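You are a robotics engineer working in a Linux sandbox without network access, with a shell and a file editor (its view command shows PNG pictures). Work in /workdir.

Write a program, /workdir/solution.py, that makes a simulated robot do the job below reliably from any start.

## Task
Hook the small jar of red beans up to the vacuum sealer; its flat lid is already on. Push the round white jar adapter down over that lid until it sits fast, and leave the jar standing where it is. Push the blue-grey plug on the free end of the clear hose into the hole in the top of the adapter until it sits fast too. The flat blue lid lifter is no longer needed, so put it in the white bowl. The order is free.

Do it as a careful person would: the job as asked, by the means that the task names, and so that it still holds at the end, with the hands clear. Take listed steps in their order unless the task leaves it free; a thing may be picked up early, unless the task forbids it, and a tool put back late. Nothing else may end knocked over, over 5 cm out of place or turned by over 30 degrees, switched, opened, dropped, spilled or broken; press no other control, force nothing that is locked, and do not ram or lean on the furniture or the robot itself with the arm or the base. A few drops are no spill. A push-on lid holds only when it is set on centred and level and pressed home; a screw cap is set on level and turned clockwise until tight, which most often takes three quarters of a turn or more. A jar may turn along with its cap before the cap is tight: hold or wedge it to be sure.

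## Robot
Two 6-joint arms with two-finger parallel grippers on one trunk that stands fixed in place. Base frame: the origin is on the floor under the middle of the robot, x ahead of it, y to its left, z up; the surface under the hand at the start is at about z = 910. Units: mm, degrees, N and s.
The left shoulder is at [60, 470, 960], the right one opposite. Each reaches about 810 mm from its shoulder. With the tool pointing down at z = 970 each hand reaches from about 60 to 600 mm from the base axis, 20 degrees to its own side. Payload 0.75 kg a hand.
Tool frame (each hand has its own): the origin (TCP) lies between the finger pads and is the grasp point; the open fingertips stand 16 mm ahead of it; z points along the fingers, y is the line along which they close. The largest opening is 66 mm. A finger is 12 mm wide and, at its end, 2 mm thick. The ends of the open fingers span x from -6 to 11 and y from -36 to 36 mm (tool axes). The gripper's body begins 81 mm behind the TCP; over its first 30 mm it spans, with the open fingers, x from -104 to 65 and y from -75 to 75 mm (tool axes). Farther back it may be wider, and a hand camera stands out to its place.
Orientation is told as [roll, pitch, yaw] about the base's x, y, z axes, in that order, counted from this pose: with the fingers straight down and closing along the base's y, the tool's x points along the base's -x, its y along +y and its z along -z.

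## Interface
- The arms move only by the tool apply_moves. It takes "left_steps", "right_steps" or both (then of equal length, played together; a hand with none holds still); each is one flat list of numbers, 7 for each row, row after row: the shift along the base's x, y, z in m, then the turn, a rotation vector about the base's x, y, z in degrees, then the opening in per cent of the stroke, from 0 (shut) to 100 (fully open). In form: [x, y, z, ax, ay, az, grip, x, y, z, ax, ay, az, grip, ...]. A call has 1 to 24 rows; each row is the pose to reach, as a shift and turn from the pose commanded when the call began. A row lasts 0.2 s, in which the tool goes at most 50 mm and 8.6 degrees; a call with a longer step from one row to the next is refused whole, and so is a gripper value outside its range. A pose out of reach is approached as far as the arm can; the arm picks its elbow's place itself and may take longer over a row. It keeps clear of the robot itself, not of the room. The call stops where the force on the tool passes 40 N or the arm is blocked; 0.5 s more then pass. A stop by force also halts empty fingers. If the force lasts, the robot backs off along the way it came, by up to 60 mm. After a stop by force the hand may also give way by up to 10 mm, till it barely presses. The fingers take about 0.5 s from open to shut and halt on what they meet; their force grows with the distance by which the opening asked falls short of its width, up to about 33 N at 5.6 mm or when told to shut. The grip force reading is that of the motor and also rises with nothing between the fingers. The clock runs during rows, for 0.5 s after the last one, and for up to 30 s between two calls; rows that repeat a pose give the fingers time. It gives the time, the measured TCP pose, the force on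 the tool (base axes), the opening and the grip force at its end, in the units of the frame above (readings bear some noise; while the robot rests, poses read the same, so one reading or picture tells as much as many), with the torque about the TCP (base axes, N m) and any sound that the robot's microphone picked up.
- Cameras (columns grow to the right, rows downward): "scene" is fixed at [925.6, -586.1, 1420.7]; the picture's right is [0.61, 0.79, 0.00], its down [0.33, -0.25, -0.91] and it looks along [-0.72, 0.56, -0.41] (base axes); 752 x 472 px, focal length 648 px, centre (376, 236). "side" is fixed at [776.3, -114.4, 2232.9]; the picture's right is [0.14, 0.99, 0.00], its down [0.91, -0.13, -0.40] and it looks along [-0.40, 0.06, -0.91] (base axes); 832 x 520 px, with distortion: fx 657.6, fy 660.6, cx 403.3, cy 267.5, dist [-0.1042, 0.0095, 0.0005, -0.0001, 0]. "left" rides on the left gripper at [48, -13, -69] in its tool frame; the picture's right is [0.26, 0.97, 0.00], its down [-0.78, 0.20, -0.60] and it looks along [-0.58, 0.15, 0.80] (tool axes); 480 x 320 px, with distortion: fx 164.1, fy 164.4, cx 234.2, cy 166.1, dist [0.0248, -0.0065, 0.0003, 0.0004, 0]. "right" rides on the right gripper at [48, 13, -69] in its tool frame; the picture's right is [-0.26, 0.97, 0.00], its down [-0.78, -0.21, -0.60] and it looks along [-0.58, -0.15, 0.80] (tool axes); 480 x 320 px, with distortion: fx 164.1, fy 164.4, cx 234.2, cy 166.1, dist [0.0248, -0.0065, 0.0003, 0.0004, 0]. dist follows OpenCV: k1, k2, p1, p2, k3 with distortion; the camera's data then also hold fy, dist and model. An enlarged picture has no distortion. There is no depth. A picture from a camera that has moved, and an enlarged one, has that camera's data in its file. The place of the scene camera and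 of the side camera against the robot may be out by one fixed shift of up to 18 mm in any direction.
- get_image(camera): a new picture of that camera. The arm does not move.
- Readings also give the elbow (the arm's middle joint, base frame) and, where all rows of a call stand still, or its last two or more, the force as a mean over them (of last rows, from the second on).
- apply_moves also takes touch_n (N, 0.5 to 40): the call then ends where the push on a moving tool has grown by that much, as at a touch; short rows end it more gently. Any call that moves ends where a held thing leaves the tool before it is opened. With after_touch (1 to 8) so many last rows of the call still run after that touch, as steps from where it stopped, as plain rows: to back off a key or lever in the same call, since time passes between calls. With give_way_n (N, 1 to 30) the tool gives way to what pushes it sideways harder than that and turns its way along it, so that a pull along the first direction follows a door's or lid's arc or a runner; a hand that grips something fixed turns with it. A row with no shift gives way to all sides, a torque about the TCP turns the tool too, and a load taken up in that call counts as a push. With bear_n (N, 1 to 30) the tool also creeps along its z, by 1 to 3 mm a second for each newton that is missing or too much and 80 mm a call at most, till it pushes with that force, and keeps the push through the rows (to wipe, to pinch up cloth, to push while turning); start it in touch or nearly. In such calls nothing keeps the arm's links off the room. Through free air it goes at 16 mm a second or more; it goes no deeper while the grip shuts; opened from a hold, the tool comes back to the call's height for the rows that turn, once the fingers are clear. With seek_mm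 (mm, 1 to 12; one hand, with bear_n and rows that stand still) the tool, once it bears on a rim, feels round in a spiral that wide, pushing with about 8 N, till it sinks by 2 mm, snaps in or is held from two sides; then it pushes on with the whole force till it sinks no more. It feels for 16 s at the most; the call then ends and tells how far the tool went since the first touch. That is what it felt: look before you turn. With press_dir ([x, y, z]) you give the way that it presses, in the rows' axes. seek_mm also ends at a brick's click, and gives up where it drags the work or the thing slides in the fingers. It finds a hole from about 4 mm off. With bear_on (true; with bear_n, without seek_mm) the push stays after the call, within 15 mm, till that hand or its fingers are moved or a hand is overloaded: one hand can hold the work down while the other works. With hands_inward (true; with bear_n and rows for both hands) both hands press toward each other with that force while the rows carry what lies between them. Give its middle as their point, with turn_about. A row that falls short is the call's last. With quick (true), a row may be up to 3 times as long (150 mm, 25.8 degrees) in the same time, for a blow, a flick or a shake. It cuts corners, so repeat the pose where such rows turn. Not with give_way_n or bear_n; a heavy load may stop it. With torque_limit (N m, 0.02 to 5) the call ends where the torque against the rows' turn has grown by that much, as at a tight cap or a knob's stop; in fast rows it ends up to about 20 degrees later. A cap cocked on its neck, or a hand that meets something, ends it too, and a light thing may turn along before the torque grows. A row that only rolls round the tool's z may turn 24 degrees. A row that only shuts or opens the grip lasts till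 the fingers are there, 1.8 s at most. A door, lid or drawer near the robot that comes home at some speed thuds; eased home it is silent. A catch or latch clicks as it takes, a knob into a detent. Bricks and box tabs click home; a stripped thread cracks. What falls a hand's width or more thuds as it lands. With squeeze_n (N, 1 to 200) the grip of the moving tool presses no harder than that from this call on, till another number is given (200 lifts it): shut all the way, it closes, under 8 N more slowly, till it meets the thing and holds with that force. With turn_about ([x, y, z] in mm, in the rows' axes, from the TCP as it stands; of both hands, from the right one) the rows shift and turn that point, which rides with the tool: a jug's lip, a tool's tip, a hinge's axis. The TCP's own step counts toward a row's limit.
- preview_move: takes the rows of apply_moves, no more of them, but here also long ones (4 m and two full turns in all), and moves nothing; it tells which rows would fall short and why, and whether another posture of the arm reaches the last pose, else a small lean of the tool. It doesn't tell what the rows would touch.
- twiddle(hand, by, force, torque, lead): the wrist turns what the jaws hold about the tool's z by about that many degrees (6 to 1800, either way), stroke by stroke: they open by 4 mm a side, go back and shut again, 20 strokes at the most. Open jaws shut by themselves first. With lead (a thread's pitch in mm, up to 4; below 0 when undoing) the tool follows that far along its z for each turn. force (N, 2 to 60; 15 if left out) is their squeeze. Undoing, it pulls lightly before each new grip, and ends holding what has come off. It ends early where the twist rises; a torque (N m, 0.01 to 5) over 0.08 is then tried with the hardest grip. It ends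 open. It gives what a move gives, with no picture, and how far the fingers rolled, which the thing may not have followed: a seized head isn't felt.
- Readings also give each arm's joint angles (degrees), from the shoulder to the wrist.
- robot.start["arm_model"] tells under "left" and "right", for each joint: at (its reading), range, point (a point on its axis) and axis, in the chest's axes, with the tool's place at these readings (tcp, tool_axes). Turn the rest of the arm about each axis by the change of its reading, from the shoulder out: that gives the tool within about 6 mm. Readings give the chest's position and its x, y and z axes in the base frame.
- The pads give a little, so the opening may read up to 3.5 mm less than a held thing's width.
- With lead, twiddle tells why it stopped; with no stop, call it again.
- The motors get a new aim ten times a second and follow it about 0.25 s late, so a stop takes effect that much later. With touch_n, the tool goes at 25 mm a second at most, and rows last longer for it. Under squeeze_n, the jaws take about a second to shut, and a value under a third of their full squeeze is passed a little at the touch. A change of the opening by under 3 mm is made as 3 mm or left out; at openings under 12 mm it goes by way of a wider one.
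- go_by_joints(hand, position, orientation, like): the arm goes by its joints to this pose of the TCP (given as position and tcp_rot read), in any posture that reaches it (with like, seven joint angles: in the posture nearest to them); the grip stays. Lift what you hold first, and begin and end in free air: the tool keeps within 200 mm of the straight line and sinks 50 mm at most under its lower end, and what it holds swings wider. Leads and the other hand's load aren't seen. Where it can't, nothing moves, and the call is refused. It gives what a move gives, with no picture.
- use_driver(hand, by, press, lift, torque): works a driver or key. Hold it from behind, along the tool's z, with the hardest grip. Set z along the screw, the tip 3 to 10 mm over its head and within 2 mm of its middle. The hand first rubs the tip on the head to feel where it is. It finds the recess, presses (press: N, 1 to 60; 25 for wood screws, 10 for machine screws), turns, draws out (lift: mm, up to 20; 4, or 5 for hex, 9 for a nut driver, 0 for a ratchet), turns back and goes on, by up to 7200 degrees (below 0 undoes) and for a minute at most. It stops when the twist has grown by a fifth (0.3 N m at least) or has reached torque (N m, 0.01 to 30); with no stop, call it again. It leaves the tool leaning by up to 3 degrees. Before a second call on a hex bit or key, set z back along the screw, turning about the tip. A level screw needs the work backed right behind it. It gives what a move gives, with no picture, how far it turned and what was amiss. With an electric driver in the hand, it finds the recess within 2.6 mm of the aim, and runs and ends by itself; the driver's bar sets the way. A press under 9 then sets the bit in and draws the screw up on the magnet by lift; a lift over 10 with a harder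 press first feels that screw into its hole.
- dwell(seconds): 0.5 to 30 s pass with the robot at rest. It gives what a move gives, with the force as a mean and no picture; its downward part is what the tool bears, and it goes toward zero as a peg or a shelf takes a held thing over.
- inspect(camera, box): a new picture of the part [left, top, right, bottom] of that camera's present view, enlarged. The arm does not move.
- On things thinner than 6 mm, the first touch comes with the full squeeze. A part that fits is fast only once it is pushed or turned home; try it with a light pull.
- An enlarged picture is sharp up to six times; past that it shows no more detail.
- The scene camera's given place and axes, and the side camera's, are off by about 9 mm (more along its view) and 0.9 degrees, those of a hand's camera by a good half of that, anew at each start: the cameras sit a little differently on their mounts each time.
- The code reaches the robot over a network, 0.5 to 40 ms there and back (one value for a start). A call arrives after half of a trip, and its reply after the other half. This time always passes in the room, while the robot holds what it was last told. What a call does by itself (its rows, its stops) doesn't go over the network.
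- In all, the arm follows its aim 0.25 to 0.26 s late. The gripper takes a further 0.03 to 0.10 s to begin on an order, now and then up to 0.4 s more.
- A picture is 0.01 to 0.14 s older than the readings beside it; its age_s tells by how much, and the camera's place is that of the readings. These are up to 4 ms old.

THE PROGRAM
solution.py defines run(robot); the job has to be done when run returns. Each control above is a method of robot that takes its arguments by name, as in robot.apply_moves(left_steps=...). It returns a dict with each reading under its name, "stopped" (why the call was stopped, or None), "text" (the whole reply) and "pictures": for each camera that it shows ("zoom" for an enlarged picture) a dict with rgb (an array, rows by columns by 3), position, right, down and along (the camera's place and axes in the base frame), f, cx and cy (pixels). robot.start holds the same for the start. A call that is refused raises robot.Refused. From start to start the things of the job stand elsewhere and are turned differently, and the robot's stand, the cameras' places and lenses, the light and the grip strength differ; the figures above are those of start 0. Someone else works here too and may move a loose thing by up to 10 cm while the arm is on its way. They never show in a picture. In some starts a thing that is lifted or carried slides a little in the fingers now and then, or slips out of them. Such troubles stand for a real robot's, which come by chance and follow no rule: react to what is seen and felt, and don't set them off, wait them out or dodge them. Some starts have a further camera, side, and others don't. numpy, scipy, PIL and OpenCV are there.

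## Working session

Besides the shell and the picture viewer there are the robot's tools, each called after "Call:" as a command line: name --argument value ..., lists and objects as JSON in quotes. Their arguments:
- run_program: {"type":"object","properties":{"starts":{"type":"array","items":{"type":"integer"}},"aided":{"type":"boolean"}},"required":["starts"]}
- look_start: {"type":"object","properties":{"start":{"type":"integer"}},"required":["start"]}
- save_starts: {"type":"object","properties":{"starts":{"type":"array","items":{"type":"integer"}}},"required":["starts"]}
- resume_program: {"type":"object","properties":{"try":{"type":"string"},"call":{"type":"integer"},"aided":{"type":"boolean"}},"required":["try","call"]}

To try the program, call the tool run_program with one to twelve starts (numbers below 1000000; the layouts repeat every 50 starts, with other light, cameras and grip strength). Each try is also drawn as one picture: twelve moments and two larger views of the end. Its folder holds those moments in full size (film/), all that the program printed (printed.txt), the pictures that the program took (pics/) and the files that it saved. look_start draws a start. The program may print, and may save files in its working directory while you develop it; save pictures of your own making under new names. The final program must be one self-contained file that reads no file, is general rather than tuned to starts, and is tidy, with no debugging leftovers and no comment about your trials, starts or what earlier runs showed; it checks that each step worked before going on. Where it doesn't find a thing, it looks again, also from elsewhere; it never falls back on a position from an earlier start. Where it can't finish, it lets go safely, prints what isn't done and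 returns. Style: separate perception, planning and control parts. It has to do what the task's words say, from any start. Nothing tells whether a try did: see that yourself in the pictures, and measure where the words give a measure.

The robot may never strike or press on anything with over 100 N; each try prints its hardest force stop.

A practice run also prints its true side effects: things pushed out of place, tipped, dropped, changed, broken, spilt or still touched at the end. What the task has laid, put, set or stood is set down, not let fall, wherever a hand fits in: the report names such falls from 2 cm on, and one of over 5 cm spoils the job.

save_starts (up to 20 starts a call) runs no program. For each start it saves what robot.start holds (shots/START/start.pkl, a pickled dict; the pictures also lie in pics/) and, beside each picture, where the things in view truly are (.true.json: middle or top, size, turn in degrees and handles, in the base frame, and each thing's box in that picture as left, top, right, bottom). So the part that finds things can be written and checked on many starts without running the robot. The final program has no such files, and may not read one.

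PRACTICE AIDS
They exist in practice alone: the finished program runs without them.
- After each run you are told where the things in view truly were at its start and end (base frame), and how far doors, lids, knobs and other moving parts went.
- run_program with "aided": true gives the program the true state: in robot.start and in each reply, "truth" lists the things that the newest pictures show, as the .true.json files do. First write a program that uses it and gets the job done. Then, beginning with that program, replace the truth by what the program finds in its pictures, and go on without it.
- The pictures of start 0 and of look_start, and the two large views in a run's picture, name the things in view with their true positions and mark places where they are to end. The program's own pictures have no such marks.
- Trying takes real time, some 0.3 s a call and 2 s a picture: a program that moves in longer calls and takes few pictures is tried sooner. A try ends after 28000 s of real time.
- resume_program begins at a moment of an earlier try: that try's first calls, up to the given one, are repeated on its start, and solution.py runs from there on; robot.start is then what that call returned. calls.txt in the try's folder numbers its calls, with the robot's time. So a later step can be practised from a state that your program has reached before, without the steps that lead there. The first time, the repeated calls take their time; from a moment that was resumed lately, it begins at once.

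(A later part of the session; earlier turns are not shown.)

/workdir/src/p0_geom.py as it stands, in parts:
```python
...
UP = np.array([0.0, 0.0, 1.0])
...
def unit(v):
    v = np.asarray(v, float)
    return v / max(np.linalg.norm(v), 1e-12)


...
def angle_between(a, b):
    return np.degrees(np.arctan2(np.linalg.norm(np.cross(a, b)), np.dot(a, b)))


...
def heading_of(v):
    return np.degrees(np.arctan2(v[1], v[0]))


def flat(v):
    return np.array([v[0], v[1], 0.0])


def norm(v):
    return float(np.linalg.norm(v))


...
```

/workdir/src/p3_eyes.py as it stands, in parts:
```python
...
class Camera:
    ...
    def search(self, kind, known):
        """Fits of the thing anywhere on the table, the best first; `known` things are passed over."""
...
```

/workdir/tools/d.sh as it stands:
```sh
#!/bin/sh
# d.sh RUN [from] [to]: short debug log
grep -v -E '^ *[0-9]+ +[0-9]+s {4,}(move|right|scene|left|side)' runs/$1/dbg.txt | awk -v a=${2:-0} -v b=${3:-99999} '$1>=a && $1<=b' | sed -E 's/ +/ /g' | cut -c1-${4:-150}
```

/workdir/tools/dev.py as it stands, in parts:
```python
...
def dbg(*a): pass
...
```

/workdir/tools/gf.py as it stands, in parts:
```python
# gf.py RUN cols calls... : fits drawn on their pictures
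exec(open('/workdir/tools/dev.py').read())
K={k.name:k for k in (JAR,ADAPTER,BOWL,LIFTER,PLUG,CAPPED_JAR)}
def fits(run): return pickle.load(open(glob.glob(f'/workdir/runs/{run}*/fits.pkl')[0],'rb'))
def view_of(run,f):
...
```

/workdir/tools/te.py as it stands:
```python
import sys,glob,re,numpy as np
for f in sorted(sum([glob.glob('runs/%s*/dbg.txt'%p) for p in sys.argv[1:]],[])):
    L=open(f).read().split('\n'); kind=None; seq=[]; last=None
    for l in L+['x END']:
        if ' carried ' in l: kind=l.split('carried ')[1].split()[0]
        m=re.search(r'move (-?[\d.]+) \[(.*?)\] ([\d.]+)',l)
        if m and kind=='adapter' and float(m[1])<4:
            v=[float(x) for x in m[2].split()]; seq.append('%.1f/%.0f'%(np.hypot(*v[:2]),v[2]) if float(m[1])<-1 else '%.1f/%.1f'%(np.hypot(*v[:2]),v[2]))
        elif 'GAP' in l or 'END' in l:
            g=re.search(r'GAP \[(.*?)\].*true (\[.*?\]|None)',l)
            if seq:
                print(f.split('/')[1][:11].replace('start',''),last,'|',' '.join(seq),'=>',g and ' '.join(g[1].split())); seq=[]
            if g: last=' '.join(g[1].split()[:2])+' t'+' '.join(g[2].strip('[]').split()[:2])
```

Call:
run_program --starts '[29,20,8,22,41,46]' --aided true

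```text
start 29: the program ran to its end; ended at 364 s after 243 calls; force stops 0; side effects: none; picture: runs/022_start29/film.png
truly, at the start (base frame, mm): sealed bean jar middle [428.0, 178.0, 971.0], turned 89.0 degrees; jar sealer adapter middle [400.0, -1.0, 936.0], turned 9.0 degrees; lid lifter middle [336.0, -162.0, 919.0], turned -147.0 degrees; used dish top [436.0, -338.0, 918.0], turned -163.0 degrees; sealed bean jar lid middle [428.0, 178.0, 1032.0], turned 19.0 degrees; used dish middle [436.0, -338.0, 944.0], turned -163.0 degrees; grey hose plug middle [492.0, 289.0, 916.0], turned -78.0 degrees
truly, at the end (base frame, mm): sealed bean jar middle [428.0, 177.0, 971.0], turned 89.0 degrees; jar sealer adapter middle [428.0, 177.0, 1044.0], turned 9.0 degrees; lid lifter middle [436.0, -336.0, 956.0], turned -147.0 degrees; used dish top [436.0, -338.0, 918.0], turned -163.0 degrees; used dish middle [436.0, -338.0, 944.0], turned -163.0 degrees; grey hose plug middle [429.0, 179.0, 1077.0], turned 70.0 degrees; sealed bean jar lid middle [428.0, 177.0, 1032.0], turned 21.0 degrees; spare jar lid middle [595.0, -435.0, 912.0], turned -50.0 degrees; clear hose middle [615.0, 214.0, 1066.0]; empty pint jar middle [640.0, -650.0, 971.0], turned -80.0 degrees; kitchen scale tare button middle [514.0, 775.0, 929.0], slid to -0.0 (shut 0.0, open 2.0); top right unit drawer middle [507.0, -505.0, 781.0], slid to 0.0 (shut 0.0, open 475.0)
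truly, parts that move: kitchen scale tare button slides from 0 (shut) to 2 (open) mm: -0 at the start, -0 to -0 on the way, -0 at the end; top right unit drawer slides from 0 (shut) to 475 (open) mm: 0 at the start, 0 to 0 on the way, 0 at the end; sealer lid turns from 0 (shut) to 100 (open) degrees: -0 at the start, -0 to -0 on the way, -0 at the end; sealer lock lever turns from 0 (shut) to 75 (open) degrees: 0 at the start, 0 to 0 on the way, -0 at the end; right middle cupboard door turns from 0 (shut) to 108 (open) degrees: 0 at the start, 0 to 0 on the way, 0 at the end; second right unit drawer slides from 0 (shut) to 475 (open) mm: 0 at the start, 0 to 0 on the way, 0 at the end; vacuum button slides from 0 (shut) to 2 (open) mm: -0 at the start, -0 to -0 on the way, -0 at the end
243  364s END cpu 63

start 20: the program ran to its end; ended at 313 s after 203 calls; force stops 1, the hardest at 40 N; side effects: none; picture: runs/022_start20/film.png
truly, at the start (base frame, mm): sealed bean jar middle [331.0, 63.0, 971.0], turned -145.0 degrees; jar sealer adapter middle [342.0, -104.0, 936.0], turned 155.0 degrees; lid lifter middle [275.0, -321.0, 919.0], turned -160.0 degrees; used dish top [496.0, -335.0, 918.0], turned 15.0 degrees; sealed bean jar lid middle [331.0, 63.0, 1032.0], turned 145.0 degrees; kitchen scale tare button middle [464.0, 625.0, 929.0], slid to -0.0 (shut 0.0, open 2.0); used dish middle [496.0, -335.0, 944.0], turned 15.0 degrees; dehydrator timer dial middle [661.0, 575.0, 1020.0], turned to 0.0 degrees (shut 0.0, open 270.0); kitchen scale middle [550.0, 680.0, 919.0], turned -90.0 degrees; grey hose plug middle [442.0, 139.0, 916.0], turned -78.0 degrees; dehydrator heat dial middle [661.0, 680.0, 1020.0], turned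 to 0.0 degrees (shut 0.0, open 180.0)
truly, at the end (base frame, mm): sealed bean jar middle [330.0, 62.0, 971.0], turned -146.0 degrees; jar sealer adapter middle [330.0, 62.0, 1044.0], turned 136.0 degrees; lid lifter middle [496.0, -336.0, 956.0], turned -160.0 degrees; used dish top [495.0, -335.0, 918.0], turned 16.0 degrees; used dish middle [495.0, -335.0, 944.0], turned 16.0 degrees; kitchen scale tare button middle [464.0, 625.0, 929.0], slid to -0.0 (shut 0.0, open 2.0); spare jar lid middle [545.0, -585.0, 912.0], turned -50.0 degrees; dehydrator timer dial middle [661.0, 575.0, 1020.0], turned to 0.0 degrees (shut 0.0, open 270.0); kitchen scale middle [550.0, 680.0, 919.0], turned -90.0 degrees; grey hose plug middle [330.0, 63.0, 1077.0], turned 64.0 degrees; dehydrator heat dial middle [661.0, 680.0, 1020.0], turned to 0.0 degrees (shut 0.0, open 180.0)
truly, parts that move: kitchen scale tare button slides from 0 (shut) to 2 (open) mm: -0 at the start, -0 to -0 on the way, -0 at the end; dehydrator timer dial turns from 0 (shut) to 270 (open) degrees: 0 at the start, 0 to 0 on the way, 0 at the end; dehydrator heat dial turns from 0 (shut) to 180 (open) degrees: 0 at the start, 0 to 0 on the way, 0 at the end; sealer lock lever turns from 0 (shut) to 75 (open) degrees: 0 at the start, 0 to 0 on the way, 0 at the end; stop button slides from 0 (shut) to 2 (open) mm: -0 at the start, -0 to -0 on the way, -0 at the end; seal button slides from 0 (shut) to 2 (open) mm: -0 at the start, -0 to -0 on the way, -0 at the end; sealer lid turns from 0 (shut) to 100 (open) degrees: -0 at the start, -0 to -0 on the way, -0 at the end; vacuum button slides from 0 (shut) to 2 (open) mm: -0 at the start, -0 to -0 on the way, -0 at the end
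203  313s END cpu 67

start 8: the program ran to its end; ended at 367 s after 211 calls; force stops 0; side effects: none; picture: runs/022_start8/film.png
truly, at the start (base frame, mm): sealed bean jar middle [302.0, 95.0, 971.0], turned 20.0 degrees; jar sealer adapter middle [467.0, -47.0, 936.0], turned -58.0 degrees; lid lifter middle [307.0, -14.0, 919.0], turned -149.0 degrees; used dish top [426.0, -238.0, 918.0], turned 132.0 degrees; sealed bean jar lid middle [302.0, 95.0, 1032.0], turned -50.0 degrees; used dish middle [426.0, -238.0, 944.0], turned 132.0 degrees; grey hose plug middle [442.0, 289.0, 916.0], turned -78.0 degrees; clear hose middle [609.0, 240.0, 956.0]
truly, at the end (base frame, mm): sealed bean jar middle [303.0, 94.0, 971.0], turned 20.0 degrees; jar sealer adapter middle [304.0, 95.0, 1045.0], turned -57.0 degrees; lid lifter middle [427.0, -238.0, 957.0], turned -150.0 degrees; used dish top [426.0, -238.0, 918.0], turned 132.0 degrees; spare jar lid middle [545.0, -435.0, 912.0], turned -50.0 degrees; used dish middle [426.0, -238.0, 944.0], turned 132.0 degrees; clear hose middle [513.0, 166.0, 1066.0]; empty pint jar middle [590.0, -650.0, 971.0], turned -80.0 degrees; grey hose plug middle [304.0, 95.0, 1077.0], turned 74.0 degrees; sealed bean jar lid middle [304.0, 95.0, 1032.0], turned -48.0 degrees; kitchen scale tare button middle [464.0, 775.0, 929.0], slid to -0.0 (shut 0.0, open 2.0); screw band middle [685.0, 422.0, 919.0], turned -90.0 degrees
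truly, parts that move: kitchen scale tare button slides from 0 (shut) to 2 (open) mm: -0 at the start, -0 to -0 on the way, -0 at the end; top right unit drawer slides from 0 (shut) to 475 (open) mm: 0 at the start, 0 to 0 on the way, 0 at the end; sealer lock lever turns from 0 (shut) to 75 (open) degrees: 0 at the start, 0 to 0 on the way, 0 at the end; sealer lid turns from 0 (shut) to 100 (open) degrees: -0 at the start, -0 to -0 on the way, -0 at the end; vacuum button slides from 0 (shut) to 2 (open) mm: -0 at the start, -0 to -0 on the way, -0 at the end; right middle cupboard door turns from 0 (shut) to 108 (open) degrees: 0 at the start, 0 to 0 on the way, 0 at the end; stop button slides from 0 (shut) to 2 (open) mm: -0 at the start, -0 to -0 on the way, -0 at the end; seal button slides from 0 (shut) to 2 (open) mm: -0 at the start, -0 to -0 on the way, -0 at the end
211  367s END cpu 81

start 22: the program ran to its end; ended at 703 s after 497 calls; force stops 0; side effects: none; picture: runs/022_start22/film.png
truly, at the start (base frame, mm): sealed bean jar middle [355.0, 42.0, 971.0], turned -73.0 degrees; jar sealer adapter middle [497.0, 45.0, 936.0], turned 161.0 degrees; lid lifter middle [463.0, -86.0, 919.0], turned 161.0 degrees; used dish top [303.0, -263.0, 918.0], turned -153.0 degrees; sealed bean jar lid middle [355.0, 42.0, 1032.0], turned -143.0 degrees; used dish middle [303.0, -263.0, 944.0], turned -153.0 degrees; grey hose plug middle [442.0, 289.0, 916.0], turned -78.0 degrees; clear hose middle [609.0, 240.0, 956.0]
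truly, at the end (base frame, mm): sealed bean jar middle [354.0, 48.0, 971.0], turned -73.0 degrees; jar sealer adapter middle [354.0, 48.0, 1044.0], turned 154.0 degrees; lid lifter middle [304.0, -262.0, 956.0], turned 158.0 degrees; used dish top [303.0, -263.0, 918.0], turned -153.0 degrees; used dish middle [303.0, -263.0, 944.0], turned -153.0 degrees; spare jar lid middle [545.0, -435.0, 912.0], turned -50.0 degrees; empty pint jar middle [590.0, -650.0, 971.0], turned -80.0 degrees; clear hose middle [546.0, 148.0, 1069.0]; kitchen scale tare button middle [464.0, 775.0, 929.0], slid to -0.0 (shut 0.0, open 2.0); grey hose plug middle [354.0, 48.0, 1077.0], turned 72.0 degrees
truly, parts that move: kitchen scale tare button slides from 0 (shut) to 2 (open) mm: -0 at the start, -0 to -0 on the way, -0 at the end; top right unit drawer slides from 0 (shut) to 475 (open) mm: 0 at the start, 0 to 0 on the way, 0 at the end; sealer lid turns from 0 (shut) to 100 (open) degrees: -0 at the start, -0 to -0 on the way, -0 at the end; vacuum button slides from 0 (shut) to 2 (open) mm: -0 at the start, -0 to -0 on the way, -0 at the end; sealer lock lever turns from 0 (shut) to 75 (open) degrees: 0 at the start, 0 to 0 on the way, -0 at the end; seal button slides from 0 (shut) to 2 (open) mm: -0 at the start, -0 to -0 on the way, -0 at the end; stop button slides from 0 (shut) to 2 (open) mm: -0 at the start, -0 to -0 on the way, -0 at the end; dehydrator timer dial turns from 0 (shut) to 270 (open) degrees: 0 at the start, 0 to 0 on the way, 0 at the end
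Trouble: the adapter did not go into its seat
497  703s END cpu 188

start 41: the program ran to its end; ended at 401 s after 241 calls; force stops 0; side effects: none; picture: runs/022_start41/film.png
truly, at the start (base frame, mm): sealed bean jar middle [476.0, 257.0, 971.0], turned 150.0 degrees; jar sealer adapter middle [484.0, 57.0, 936.0], turned -54.0 degrees; lid lifter middle [284.0, 52.0, 919.0], turned 171.0 degrees; used dish top [425.0, -151.0, 918.0], turned 39.0 degrees; sealed bean jar lid middle [476.0, 257.0, 1032.0], turned 80.0 degrees; grey hose plug middle [442.0, 389.0, 916.0], turned -78.0 degrees; empty pint jar middle [590.0, -550.0, 971.0], turned -80.0 degrees; bent used jar lid middle [525.0, -628.0, 914.0], turned 110.0 degrees; spare jar lid middle [545.0, -335.0, 912.0], turned -50.0 degrees; used dish middle [425.0, -151.0, 944.0], turned 39.0 degrees; clear hose middle [609.0, 340.0, 956.0]; top right unit drawer middle [457.0, -405.0, 781.0], slid to 0.0 (shut 0.0, open 475.0); vacuum sealer plug middle [680.0, -688.0, 1052.0], turned 180.0 degrees
truly, at the end (base frame, mm): sealed bean jar middle [476.0, 257.0, 971.0], turned 150.0 degrees; jar sealer adapter middle [476.0, 257.0, 1044.0], turned -54.0 degrees; lid lifter middle [426.0, -151.0, 956.0], turned 169.0 degrees; used dish top [426.0, -151.0, 918.0], turned 39.0 degrees; grey hose plug middle [476.0, 257.0, 1077.0], turned 93.0 degrees; sealed bean jar lid middle [476.0, 257.0, 1032.0], turned 82.0 degrees; empty pint jar middle [590.0, -550.0, 971.0], turned -80.0 degrees; clear hose middle [621.0, 300.0, 1056.0]; bent used jar lid middle [525.0, -628.0, 914.0], turned 110.0 degrees; spare jar lid middle [545.0, -335.0, 912.0], turned -50.0 degrees;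 used dish middle [426.0, -151.0, 944.0], turned 39.0 degrees; top right unit drawer middle [457.0, -405.0, 781.0], slid to 0.0 (shut 0.0, open 475.0); vacuum sealer plug middle [680.0, -688.0, 1052.0], turned 180.0 degrees
truly, parts that move: top right unit drawer slides from 0 (shut) to 475 (open) mm: 0 at the start, 0 to 0 on the way, 0 at the end; sealer lock lever turns from 0 (shut) to 75 (open) degrees: 0 at the start, 0 to 0 on the way, -0 at the end; dial turns from 0 (shut) to 355 (open) degrees: 0 at the start, 0 to 0 on the way, 0 at the end; sealer lid turns from 0 (shut) to 100 (open) degrees: -0 at the start, -0 to -0 on the way, -0 at the end; vacuum button slides from 0 (shut) to 2 (open) mm: -0 at the start, -0 to -0 on the way, -0 at the end; right middle cupboard door turns from 0 (shut) to 108 (open) degrees: 0 at the start, 0 to 0 on the way, 0 at the end; stop button slides from 0 (shut) to 2 (open) mm: -0 at the start, -0 to -0 on the way, -0 at the end; seal button slides from 0 (shut) to 2 (open) mm: -0 at the start, -0 to -0 on the way, -0 at the end
241  401s END cpu 102

start 46: the program ran to its end; ended at 314 s after 196 calls; force stops 0; side effects: none; picture: runs/022_start46/film.png
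truly, at the start (base frame, mm): sealed bean jar middle [411.0, 184.0, 971.0], turned -171.0 degrees; jar sealer adapter middle [541.0, 91.0, 936.0], turned 177.0 degrees; lid lifter middle [448.0, -22.0, 919.0], turned -175.0 degrees; used dish top [471.0, -220.0, 918.0], turned 99.0 degrees; sealed bean jar lid middle [411.0, 184.0, 1032.0], turned 119.0 degrees; grey hose plug middle [492.0, 289.0, 916.0], turned -78.0 degrees; used dish middle [471.0, -220.0, 944.0], turned 99.0 degrees; spare jar lid middle [595.0, -435.0, 912.0], turned -50.0 degrees; empty pint jar middle [640.0, -650.0, 971.0], turned -80.0 degrees; top right unit drawer middle [507.0, -505.0, 781.0], slid to 0.0 (shut 0.0, open 475.0); clear hose middle [659.0, 240.0, 956.0]; bent used jar lid middle [575.0, -728.0, 914.0], turned 110.0 degrees
truly, at the end (base frame, mm): sealed bean jar middle [411.0, 183.0, 971.0], turned -171.0 degrees; jar sealer adapter middle [411.0, 183.0, 1044.0], turned 178.0 degrees; lid lifter middle [472.0, -218.0, 956.0], turned -175.0 degrees; used dish top [471.0, -219.0, 918.0], turned 99.0 degrees; grey hose plug middle [411.0, 184.0, 1077.0], turned 84.0 degrees; sealed bean jar lid middle [411.0, 183.0, 1032.0], turned 121.0 degrees; used dish middle [471.0, -219.0, 944.0], turned 99.0 degrees; spare jar lid middle [595.0, -435.0, 912.0], turned -50.0 degrees; clear hose middle [605.0, 218.0, 1068.0]; empty pint jar middle [640.0, -650.0, 971.0], turned -80.0 degrees; top right unit drawer middle [507.0, -505.0, 781.0], slid to 0.0 (shut 0.0, open 475.0); kitchen scale tare button middle [514.0, 775.0, 929.0], slid to -0.0 (shut 0.0, open 2.0); bent used jar lid middle [575.0, -728.0, 914.0], turned 110.0 degrees
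truly, parts that move: top right unit drawer slides from 0 (shut) to 475 (open) mm: 0 at the start, 0 to 0 on the way, 0 at the end; kitchen scale tare button slides from 0 (shut) to 2 (open) mm: -0 at the start, -0 to -0 on the way, -0 at the end; sealer lock lever turns from 0 (shut) to 75 (open) degrees: 0 at the start, 0 to 0 on the way, -0 at the end; sealer lid turns from 0 (shut) to 100 (open) degrees: -0 at the start, -0 to -0 on the way, -0 at the end; vacuum button slides from 0 (shut) to 2 (open) mm: -0 at the start, -0 to -0 on the way, -0 at the end; seal button slides from 0 (shut) to 2 (open) mm: -0 at the start, -0 to -0 on the way, -0 at the end; stop button slides from 0 (shut) to 2 (open) mm: -0 at the start, -0 to -0 on the way, -0 at the end; second right unit drawer slides from 0 (shut) to 475 (open) mm: 0 at the start, 0 to 0 on the way, 0 at the end
196  314s END cpu 64
```

```bash
cd /workdir && python tools/te.py 022; grep -H ">> stopped" runs/022*/dbg.txt | cut -c1-200; tools/d.sh 022_start8 165 260 170
```

```text
022_20 0.2 -0.3 t0.2 0.3 | 0.4/5.0 1.3/-1.2 1.2/-1.3 0.5/1.7 1.9/-1 2.2/-1 2.5/-10 1.2/-14 0.2/-15 => -1.4 0.3 -14.4
022_22 0.4 -0.1 t-2. -1.2 | 0.8/1.4 1.2/-0.6 1.2/-1 1.4/-1 2.8/-1 => 1.8 3.7 52.2
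022_22 -0.1 0.5 t-2.3 -0.3 | 0.4/2.5 0.3/-0.3 0.7/-1 2.2/-1 0.6/-1 => 2.1 2.2 56.4
022_22 -0.1 0.6 t-2.8 -0.1 | 0.8/2.0 1.1/-1.1 0.1/-1 0.9/-2 1.2/-1 => 1.2 7.6 59.7
022_22 0.4 -0.9 t-2.1 -2. | 1.1/0.7 1.5/0.8 2.1/-0 3.3/-1 4.1/-1 => 2.6 2.5 48.6
022_22 1.1 0.3 t-2.1 -0.8 | 1.3/2.4 0.7/-0.3 1.1/-1 3.2/-1 1.3/-1 => 3.9 1.9 52.2
022_22 -0.8 -0.2 t-4. -1.9 | 1.9/1.6 1.1/2.4 0.9/-0.4 0.4/-1 1.6/-1 3.0/-2 => 0.3 4.5 47.4
022_22 0.7 0.2 t-2.9 -1.2 | 0.9/1.9 1.5/-1.0 2.0/-1 2.4/-2 2.4/-2 => 0.4 5. 50.2
022_22 -0.7 -1.1 t-4.8 -2.1 | 0.6/4.2 2.0/0.9 1.1/2.5 1.2/0.1 1.2/-1 1.5/-1 2.2/-2 => -0.4 2.2 44.9
022_22 -0.3 0.4 t-2.1 -0.9 | 0.3/2.2 0.2/0.5 0.7/-1 2.6/-1 0.7/-3 => 4. 3.6 56.8
022_22 -0.2 0.1 t-2.2 -0.8 | 1.7/3.6 0.8/3.4 0.7/0.8 0.2/-1 1.7/-1 1.2/-13 1.3/-13 0.9/-15 => 1.3 1.2 -13.5
022_29 -0.2 0.2 t0. 0.1 | 1.3/2.6 0.9/6.4 0.9/1.2 0.6/0.4 0.6/-1 0.7/-5 0.6/-12 0.4/-14 0.9/-15 => -0. -0.8 -14.6
022_41 -0.5 0. t-0.3 -1.1 | 0.0/-0.4 1.1/-1.5 0.3/4.2 0.8/-1.3 0.4/-1 0.5/-5 0.5/-7 0.4/-13 1.8/-14 => 2. -0.7 -13.7
022_46 0.2 0.2 t0.8 0.1 | 0.6/3.1 0.6/1.5 0.7/-1 0.5/-6 0.5/-11 1.0/-15 0.7/-14 => 0. 1.3 -14.4
022_8 0. 0.2 t1. 2.1 | 0.6/1.9 1.2/0.0 1.5/-0 1.1/-6 0.9/-10 0.5/-13 2.1/-15 => -0.1 -1.7 -14.2
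runs/022_start20/dbg.txt:135  205s >> stopped in row 10 (left hand): the force on the tool passed its limit at 40 N (the readings are from after the stop); the commanded pose is now the measured one
165 291s bear 2 [443.2 279.9 928.2] [1.1, -0.4, 5.6] snaps 1 None 
165 291s miss [-0.4 1.5 2.5]
166 293s width 16.2
170 304s carried plug [-29. 14. 95. -85. 76. -75.]
171 304s hold plug [ 4.7 0. 13.6] moved [ 1.1 0.7 -1.5] turned [-0.9 1.6 -0.3] sup 0.85 seen 0.55
175 309s GAP [ 3.2 1.8 28.1] ax [ 4.8 -2.7] true [ 3.4 1.9 28.9] tilt 4 F [13.3, -4.4, -1.5] op 16.2
179 317s GAP [ 1. 0.1 36.6] ax [0.9 1.8] true [ 0.7 0.4 37.8] tilt 2 F [17.6, -5.2, -1.0] op 16.2
184 322s GAP [-0.7 -0.8 13.1] ax [-0.8 1.1] true [ 0.3 -0.4 13.8] tilt 2 F [-4.7, 3.7, 0.5] op 16.2
189 326s GAP [-0.3 0.3 4.7] ax [ 0.1 -0.4] true [-0. 0.1 5.8] tilt 1 F [-11.1, 6.5, -2.9] op 16.2
196 332s GAP [-0.2 -0.2 -0. ] ax [ 0.1 -0.5] true [-0. 0.2 0.8] tilt 1 F [5.2, -0.3, 6.8] op 16.2
197 336s bear 4 [ 309.1 108.3 1094. ] [2.5, 1.4, 9.6] snaps 1 None ja[303 95 971] t0 ad[ 303 95 1044] t0 pl[ 303 95 1084] t1
198 338s bear 8 [ 309.5 107.9 1093.7] [1.3, 0.9, 12.8] snaps 1 None ad[ 303 94 1045] t0 pl[ 303 94 1083] t1
199 341s bear 12 [ 309.4 108. 1092.6] [0.3, 3.3, 16.9] snaps 1 None ja[303 94 971] t0 pl[ 303 94 1082] t2
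200 343s bear 16 [ 309.4 108.2 1091.7] [1.8, 2.3, 20.9] snaps 1 None pl[ 303 94 1081] t3
201 346s >> heard: snap
201 346s bear 20 [ 309.4 108.2 1087.3] [-0.2, 2.7, 25.9] snaps 2 None pl[ 303 94 1077] t3
202 348s bear 2 [ 309.6 108.3 1087.2] [-4.0, 6.2, 7.2] snaps 2 None ad[ 303 94 1044] t0 pl[ 303 95 1077] t1
205 353s plug released ad[ 304 95 1045] t0 pl[ 304 95 1077] t2
211 367s END cpu 81
```

```bash
cd /workdir && rm -f view/m.png; n=$(grep "carried adapter" runs/022_start22/dbg.txt | head -1 | awk '{print $1}'); awk -v n=$n '$1>=n && $1<=n+22' runs/022_start22/dbg.txt | grep -v move | sed -E 's/ +/ /g' | cut -c1-170; python tools/gf.py 022_start22 3 $((n+2))-$((n+18)) && echo ok
```

```text
119 246s carried adapter [-45. 25. 51. -30. 72. 46.]
122 251s right [ 2. -16.5 71.1] ax [ 0. -3.6] sd [1.3 1.9 1.2] over [0. 0. 0.] jar 0.80/1.00 adapter 0.75/1.00
123 251s scene [ -3.9 -10.5 66.8] ax [-0.2 -0.9] sd [3.7 0.9 1.2] over [0. 0. 0.] jar 0.85/1.00 adapter 0.69/1.00
123 251s GAP [ 7.3 -7.8 69.7] ax [-0.3 -1.4] true [ 4.1 -8.4 69.7] tilt 1 F [13.3, -11.8, 6.3] op 39.7
125 257s right [ 1.1 2.8 62.8] ax [ 1.2 -0.9] sd [0.6 0.9 0.6] over [-5.6 -8.4 2. ] jar 0.77/1.00 adapter 0.78/0.89
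126 257s scene [ 1.6 0. 62.4] ax [0.2 0.3] sd [1.9 0.5 0.6] over [-11.2 -2.8 -2.8] jar 0.84/1.00 adapter 0.84/0.66
126 257s GAP [-0.1 -0.2 62.2] ax [ 0.3 -0. ] true [-3.1 -1. 61.7] tilt 0 F [14.1, -15.4, 7.2] op 39.7
130 262s right [-3.3 1.8 27.5] ax [ 1. -0.2] sd [0.6 0.9 0.6] over [-4.1 -6. 1.3] jar 0.81/0.59 adapter 0.81/0.87
131 262s scene [-2.2 0. 26.2] ax [-0.1 0.9] sd [1.5 0.4 0.5] over [-9.7 -2.5 -2.4] jar 0.84/1.00 adapter 0.87/0.67
131 262s GAP [-2.4 0.1 26.2] ax [-0.1 0.7] true [-5. -1.3 25.7] tilt 1 F [-11.3, 8.7, -8.0] op 39.7
133 264s right [-1.8 1. 27.3] ax [ 0.9 -0. ] sd [0.6 0.9 0.6] over [-3.9 -5.7 1.1] jar 0.78/0.56 adapter 0.80/0.88
134 264s scene [-0.3 -0.7 25.8] ax [-0.2 1. ] sd [1.4 0.4 0.5] over [-9.5 -2.4 -2.4] jar 0.85/1.00 adapter 0.89/0.67
134 264s GAP [-0.9 -0.7 25.8] ax [-0.1 0.9] true [-2.9 -1.4 25.7] tilt 1 F [-13.3, 11.5, -7.6] op 39.7
138 268s right [-0.8 1.8 5. ] ax [ 1.2 -0.6] sd [0.6 0.9 0.6] over [-3.8 -5.4 1. ] jar 0.00/0.00 adapter 0.77/0.88
139 268s scene [-0.1 -0.3 3.2] ax [-0.1 0.5] sd [1.4 0.4 0.5] over [-9. -2.3 -2.2] jar 0.89/0.22 adapter 0.89/0.65
139 268s GAP [ 0.4 -0.1 3.5] ax [0. 0.4] true [-2. -1.2 3.7] tilt 0 F [3.6, -2.6, -7.5] op 39.7
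ok
```

View /workdir/view/m.png

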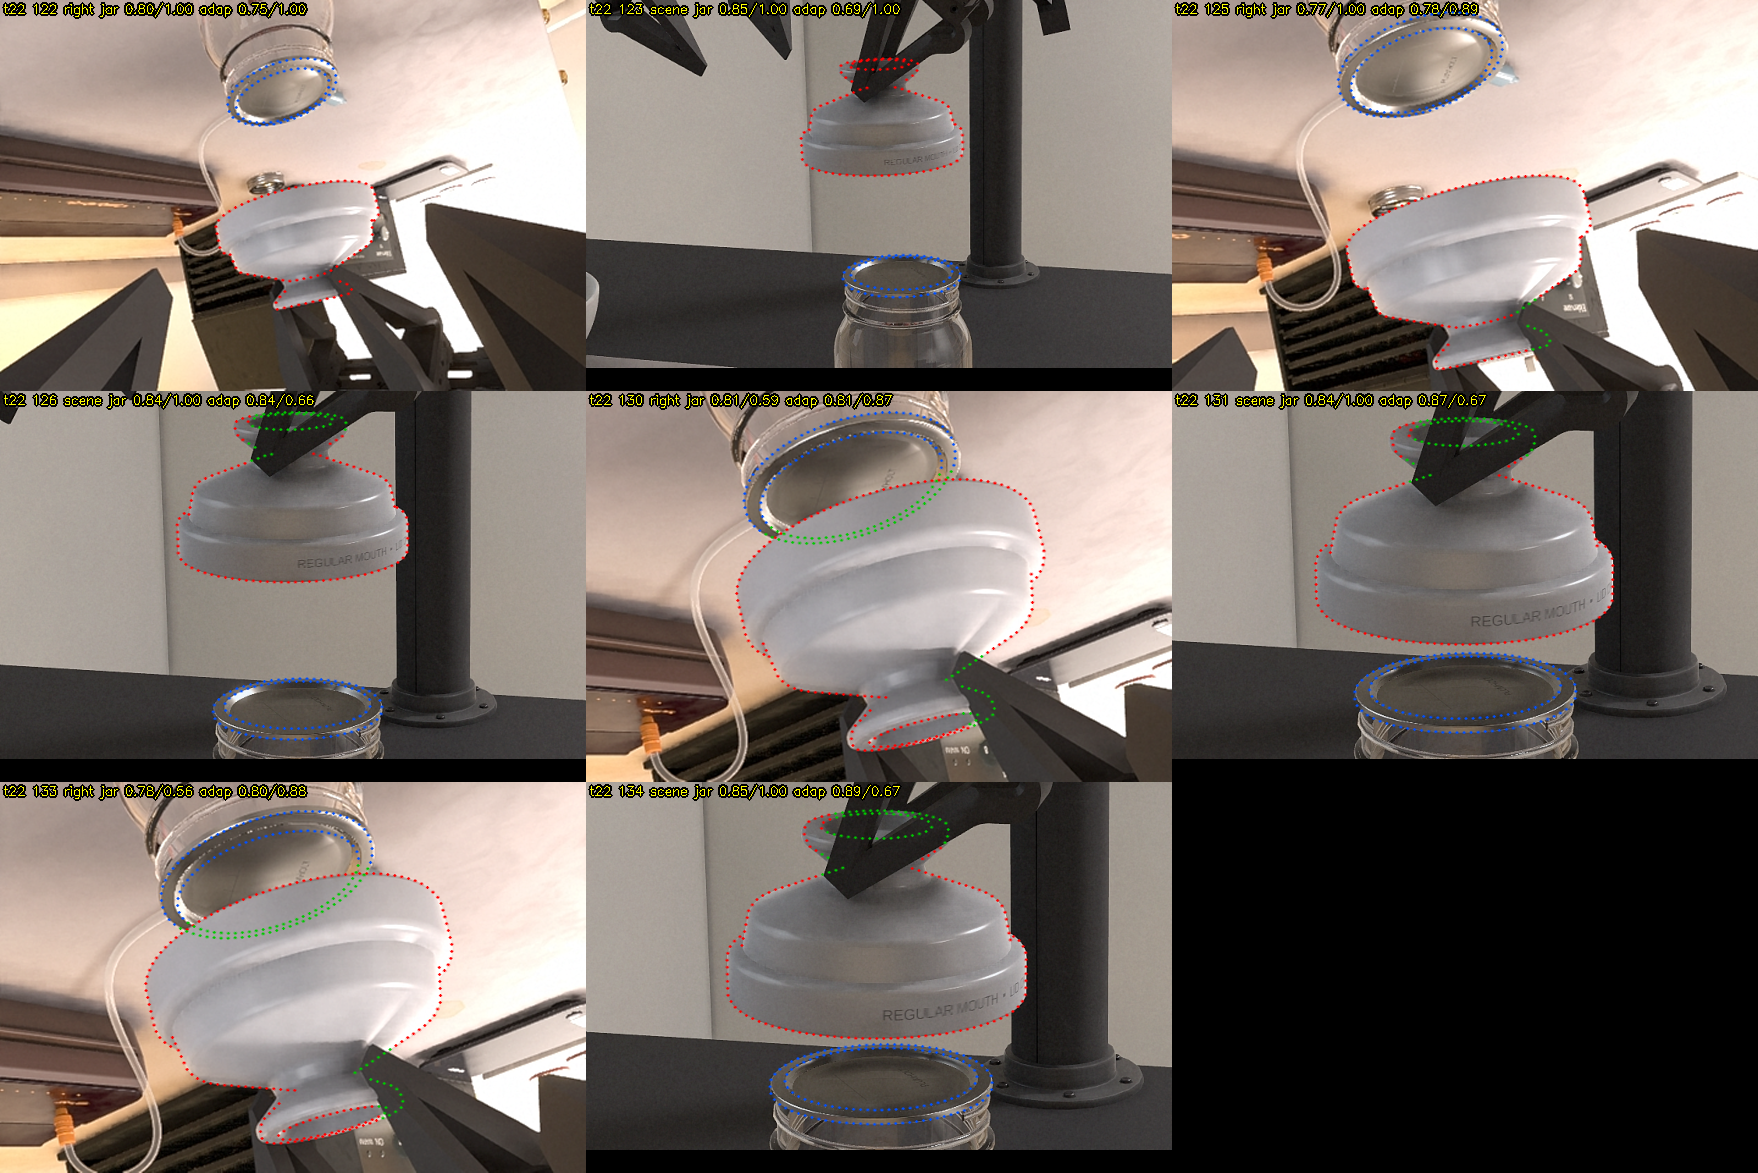

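```bash
cd /workdir && cat > tools/tw.py <<'E'
# tw.py PREFIX...: errors of the witnesses' sightings near the seat
import sys; A=sys.argv[1:]; sys.argv=['x']
exec(open('/workdir/tools/dev.py').read())
import re
rows=[]
for d in sorted(sum([glob.glob('runs/%s*'%p) for p in A],[])):
    F={}
    for f in pickle.load(open(d+'/fits.pkl','rb')): F[f['n']]=f
    cur=[]; kind=None
    for l in open(d+'/dbg.txt'):
        if ' carried ' in l: kind=l.split('carried ')[1].split()[0]
        m=re.match(r' *(\d+) +\d+s +(right|scene|left|side) \[(.*?)\] ax \[(.*?)\] sd \[(.*?)\] over \[(.*?)\]',l)
        if m:
            f=F[int(m[1])]; cur.append((m[2],np.array(m[3].split(),float),np.array(m[6].split(),float),f['pose'][0]-f['view'][0]))
        m=re.search(r'GAP \[(.*?)\].*true \[(.*?)\] tilt',l)
        if m:
            g,t=np.array(m[1].split(),float),np.array(m[2].split(),float)
            if 1<t[2]<(9 if kind=='adapter' else 16): rows.append((d[5:],kind,g,t,cur))
            cur=[]
pickle.dump(rows,open('/tmp/rows.pkl','wb'))
for kind in ('adapter','plug'):
    E=collections.defaultdict(list); 
    for run in sorted({r[0] for r in rows}):
        R=[r for r in rows if r[0]==run and r[1]==kind]
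        if not R: continue
        out='%s %-8s n%2d err %s'%(kind[:2],run.replace('start',''),len(R),np.mean([r[2]-r[3] for r in R],0).round(1))
        H=[]
        for cam in ('right','scene','left'):
            e=[]
            for r in R:
                for c,p,o,s in r[4]:
                    if c==cam:
                        u=unit(s); a=unit(np.cross(u,UP)); b=np.cross(a,u); x=p+o-r[3]; e.append([x@a,x@b,x@u,heading_of(u),angle_between(u,UP)-90])
            if e: e=np.mean(e,0); E[cam].append(e[:3]); out+=' | %s %4.1f %4.1f %5.1f h%4.0f e%2.0f'%(cam[0],*e)
        if '-v' in os.environ.get('V',''): print(out)
    for cam in E: print(kind,cam,len(E[cam]),'mean',np.mean(E[cam],0),'sd',np.std(E[cam],0))
    print(kind,'fused rms',np.sqrt(np.mean([np.mean([r[2]-r[3] for r in rows if r[0]==run and r[1]==kind],0)**2 for run in {r[0] for r in rows if r[1]==kind}],0)))
E
V=-v python tools/tw.py 019 02 | grep -v "^pl 0\(19\|20\|21\)"
```

```text
ad 019_26   n 1 err [ 0.4 -0.4 -0.2] | r  0.5  0.1   2.1 h  48 e26 | s  0.3 -0.1   6.4 h 112 e26
ad 019_36   n 4 err [ 0.8 -0.8  2.8] | r  0.5 -0.7 -16.1 h  54 e16 | s -0.5 -0.8 -33.3 h 144 e28
ad 019_43   n 1 err [ 0.1 -1.1  1.4] | r  0.6  0.0   1.9 h  68 e16 | s -0.5 -1.2 -41.0 h 134 e17
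ad 019_5    n 2 err [-0.8  0.6  0.8] | r -1.7  0.6  -7.6 h  67 e20 | s -0.4 -1.3 -18.1 h -14 e17
ad 020_1    n 3 err [-0.6 -0.7  0.8] | r -0.2 -0.2  -3.7 h  66 e26 | s -0.9 -0.7 -23.0 h 128 e17
ad 020_13   n 3 err [0.7 2.  0.1] | r -0.4 -0.6  -2.0 h  56 e17 | s -0.8 -1.9 -11.4 h -80 e24
ad 020_16   n 3 err [-0.2 -1.2  0.2] | r -0.1  0.2   2.0 h  97 e22
ad 020_17   n 1 err [-0.1  0.4 -0.1] | r -0.4  0.7   1.5 h  55 e25 | s -0.1  0.2   5.5 h 134 e25
ad 020_19   n 1 err [ 0.1 -0.1  0.1] | r  0.0  0.4   1.6 h  57 e30 | s -0.3  0.5   7.3 h 153 e15
ad 020_28   n 1 err [-0.5 -0.3 -0.6] | r -0.1 -0.1  -2.4 h  64 e16 | s -0.6  0.5   8.5 h 138 e25
ad 020_3    n 1 err [1.3 0.1 0.5] | r  0.7  0.1  -0.3 h  54 e28 | s  0.3 -0.6  -2.4 h 166 e25
ad 020_7    n 2 err [-0.1  0.  -0.1] | r -0.1 -0.4  -0.6 h  60 e27 | s -0.2  0.4   7.3 h 122 e16
ad 021_20   n29 err [-2.4 -0.7 -0.2] | r -1.6 -1.3  -4.9 h  68 e25 | s -2.4  0.6   8.2 h 116 e17
ad 021_28   n 1 err [ 0.2 -0.5  0.6] | r -0.2  0.5  -4.1 h  63 e17 | s -0.4  0.5   7.7 h 138 e25
ad 021_29   n 1 err [-0.5  0.2  0.2] | r -0.4 -0.2   0.1 h  57 e29 | s  0.7  0.4   4.7 h -85 e25
ad 021_30   n 2 err [0.6 0.9 2.6] | r -0.9  1.3  -5.7 h  66 e18 | s  0.6 -0.4 -17.7 h-167 e16
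ad 021_33   n 2 err [-0.4 -1.   0.1] | r  0.1  0.5   1.7 h  60 e19 | s  0.3 -0.7 -23.7 h 125 e12
ad 021_7    n 3 err [-0.4 -0.1 -0.3] | r -0.4 -1.3  -0.8 h  60 e27 | s -0.4  0.4   8.3 h 122 e16
ad 022_20   n 2 err [-0.1 -0.7 -0.1] | r  0.2 -1.1  -1.5 h  59 e26 | s -0.4  0.3   7.4 h 116 e17
ad 022_22   n17 err [2.8 1.1 0.5] | r -0.8  1.1  -5.0 h  59 e26 | s  0.3 -0.1   1.2 h-167 e18
ad 022_29   n 1 err [-0.2  0.1 -0.3] | r  0.2  0.3   3.4 h  56 e29 | s  0.2 -1.4 -10.3 h -85 e25
ad 022_41   n 1 err [-0.2  1.1  0.8] | r -0.1  0.6 -16.2 h  58 e17 | s -1.0 -0.7 -14.5 h -13 e15
ad 022_46   n 2 err [-0.3 -0.1 -0.4] | r -0.1 -1.0  -1.1 h  55 e28 | s -0.3  0.1   7.6 h 124 e22
ad 022_8    n 1 err [-1.  -1.9  0.2] | r  0.5  0.2   2.7 h  63 e23 | s -0.8 -0.9 -16.7 h-160 e16
adapter right 24 mean [-0.17 -0.01 -2.3 ] sd [0.6  0.69 5.07]
adapter scene 23 mean [-0.32 -0.3  -5.75] sd [ 0.64  0.72 14.86]
adapter fused rms [0.91 0.86 0.91]
pl 022_20   n 2 err [ 0.3  0.5 -1.1] | r  0.1 -0.5   6.0 h  58 e25 | s  0.4 -0.6   0.2 h 116 e15 | l -0.1 -1.6  -4.3 h-123 e46
pl 022_22   n 2 err [-0.4 -0.  -0.1] | r -0.3  0.4   4.2 h  57 e24 | s  0.0  0.0   5.7 h-167 e16 | l  0.4 -0.2   3.5 h-114 e49
pl 022_29   n 2 err [-1.1 -1.  -0.6] | r -0.4 -0.8   2.7 h  57 e26 | l  0.5  0.6   0.3 h-110 e40
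pl 022_41   n 2 err [ 0.5 -0.2 -0.5] | r  0.3 -1.5 -10.2 h  58 e16 | s -0.1 -0.1  15.6 h -13 e12 | l -0.5 -0.2   5.4 h -96 e37
pl 022_46   n 2 err [-0.2 -0.2 -0.6] | r -0.2 -0.7  -1.4 h  57 e26 | s -0.2 -0.9  -8.4 h 124 e20 | l  0.1  0.4   2.0 h-104 e43
pl 022_8    n 2 err [-0.6 -0.1 -0.9] | r -0.4 -0.6   0.7 h  60 e26 | s  0.1 -0.7   0.3 h-160 e14
plug right 24 mean [-0.2  -0.75  0.06] sd [0.25 0.61 4.58]
plug scene 19 mean [ 0.03 -0.46  5.42] sd [0.26 0.25 5.01]
plug left 5 mean [ 0.07 -0.22  1.38] sd [0.37 0.76 3.33]
plug fused rms [0.59 0.71 0.93]
```

```bash
cd /workdir && cat > /tmp/fu.py <<'E'
import sys; sys.argv=['x']
exec(open('/workdir/tools/dev.py').read())
rows=pickle.load(open('/tmp/rows.pkl','rb'))
for kind in ('adapter','plug'):
    R=[r for r in rows if r[1]==kind and len({c[0] for c in r[4]})>1 and r[0]!='021_start20']
    runs=sorted({r[0] for r in R})
    def score(fn):
        e=np.array([np.sqrt(np.mean([norm(flat(fn(r)-r[3]))**2 for r in R if r[0]==run])) for run in runs]); return '%.2f/%.1f'%(np.sqrt(np.mean(e**2)),e.max())
    print(kind,len(runs),'logged',score(lambda r:r[2]))
    for over in (0,1):
      for share in (0.01,0.02,0.04):
        out='  over %d share %.2f:'%(over,share)
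        for sv in (0.4,0.7,1.2,2.5):
            def fn(r):
                I=np.zeros((3,3)); v=np.zeros(3)
                for c,p,o,s in r[4]:
                    u=unit(s); a=unit(np.cross(u,UP)); b=np.cross(a,u)
                    J=np.outer(a,a)/.4**2+np.outer(b,b)/sv**2+np.outer(u,u)/((share*norm(s))**2+1)
                    I+=J; v+=J@(p+o*(1-over))
                return np.linalg.solve(I,v)
            out+=' sv%.1f %s'%(sv,score(fn))
        print(out)
E
python /tmp/fu.py
```

```text
adapter 22 logged 1.20/3.1
  over 0 share 0.01: sv0.4 0.96/1.9 sv0.7 0.88/1.8 sv1.2 0.87/1.8 sv2.5 0.87/1.8
  over 0 share 0.02: sv0.4 0.95/1.9 sv0.7 0.87/1.8 sv1.2 0.86/1.7 sv2.5 0.86/1.7
  over 0 share 0.04: sv0.4 0.95/1.9 sv0.7 0.87/1.8 sv1.2 0.86/1.8 sv2.5 0.86/1.7
  over 1 share 0.01: sv0.4 1.16/2.7 sv0.7 0.96/2.0 sv1.2 0.90/1.9 sv2.5 0.88/1.9
  over 1 share 0.02: sv0.4 1.16/2.7 sv0.7 0.95/2.0 sv1.2 0.89/1.9 sv2.5 0.88/1.9
  over 1 share 0.04: sv0.4 1.16/2.7 sv0.7 0.95/2.0 sv1.2 0.90/1.9 sv2.5 0.88/1.9
plug 19 logged 0.69/1.6
  over 0 share 0.01: sv0.4 0.66/1.3 sv0.7 0.62/1.1 sv1.2 0.60/1.0 sv2.5 0.61/1.1
  over 0 share 0.02: sv0.4 0.65/1.4 sv0.7 0.60/1.3 sv1.2 0.58/1.1 sv2.5 0.58/1.1
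  over 0 share 0.04: sv0.4 0.64/1.5 sv0.7 0.60/1.4 sv1.2 0.58/1.2 sv2.5 0.58/1.2
  over 1 share 0.01: sv0.4 0.72/1.6 sv0.7 0.71/1.7 sv1.2 0.73/1.9 sv2.5 0.77/2.2
  over 1 share 0.02: sv0.4 0.70/1.6 sv0.7 0.68/1.6 sv1.2 0.69/1.7 sv2.5 0.72/2.0
  over 1 share 0.04: sv0.4 0.70/1.6 sv0.7 0.67/1.6 sv1.2 0.67/1.6 sv2.5 0.70/1.9
```

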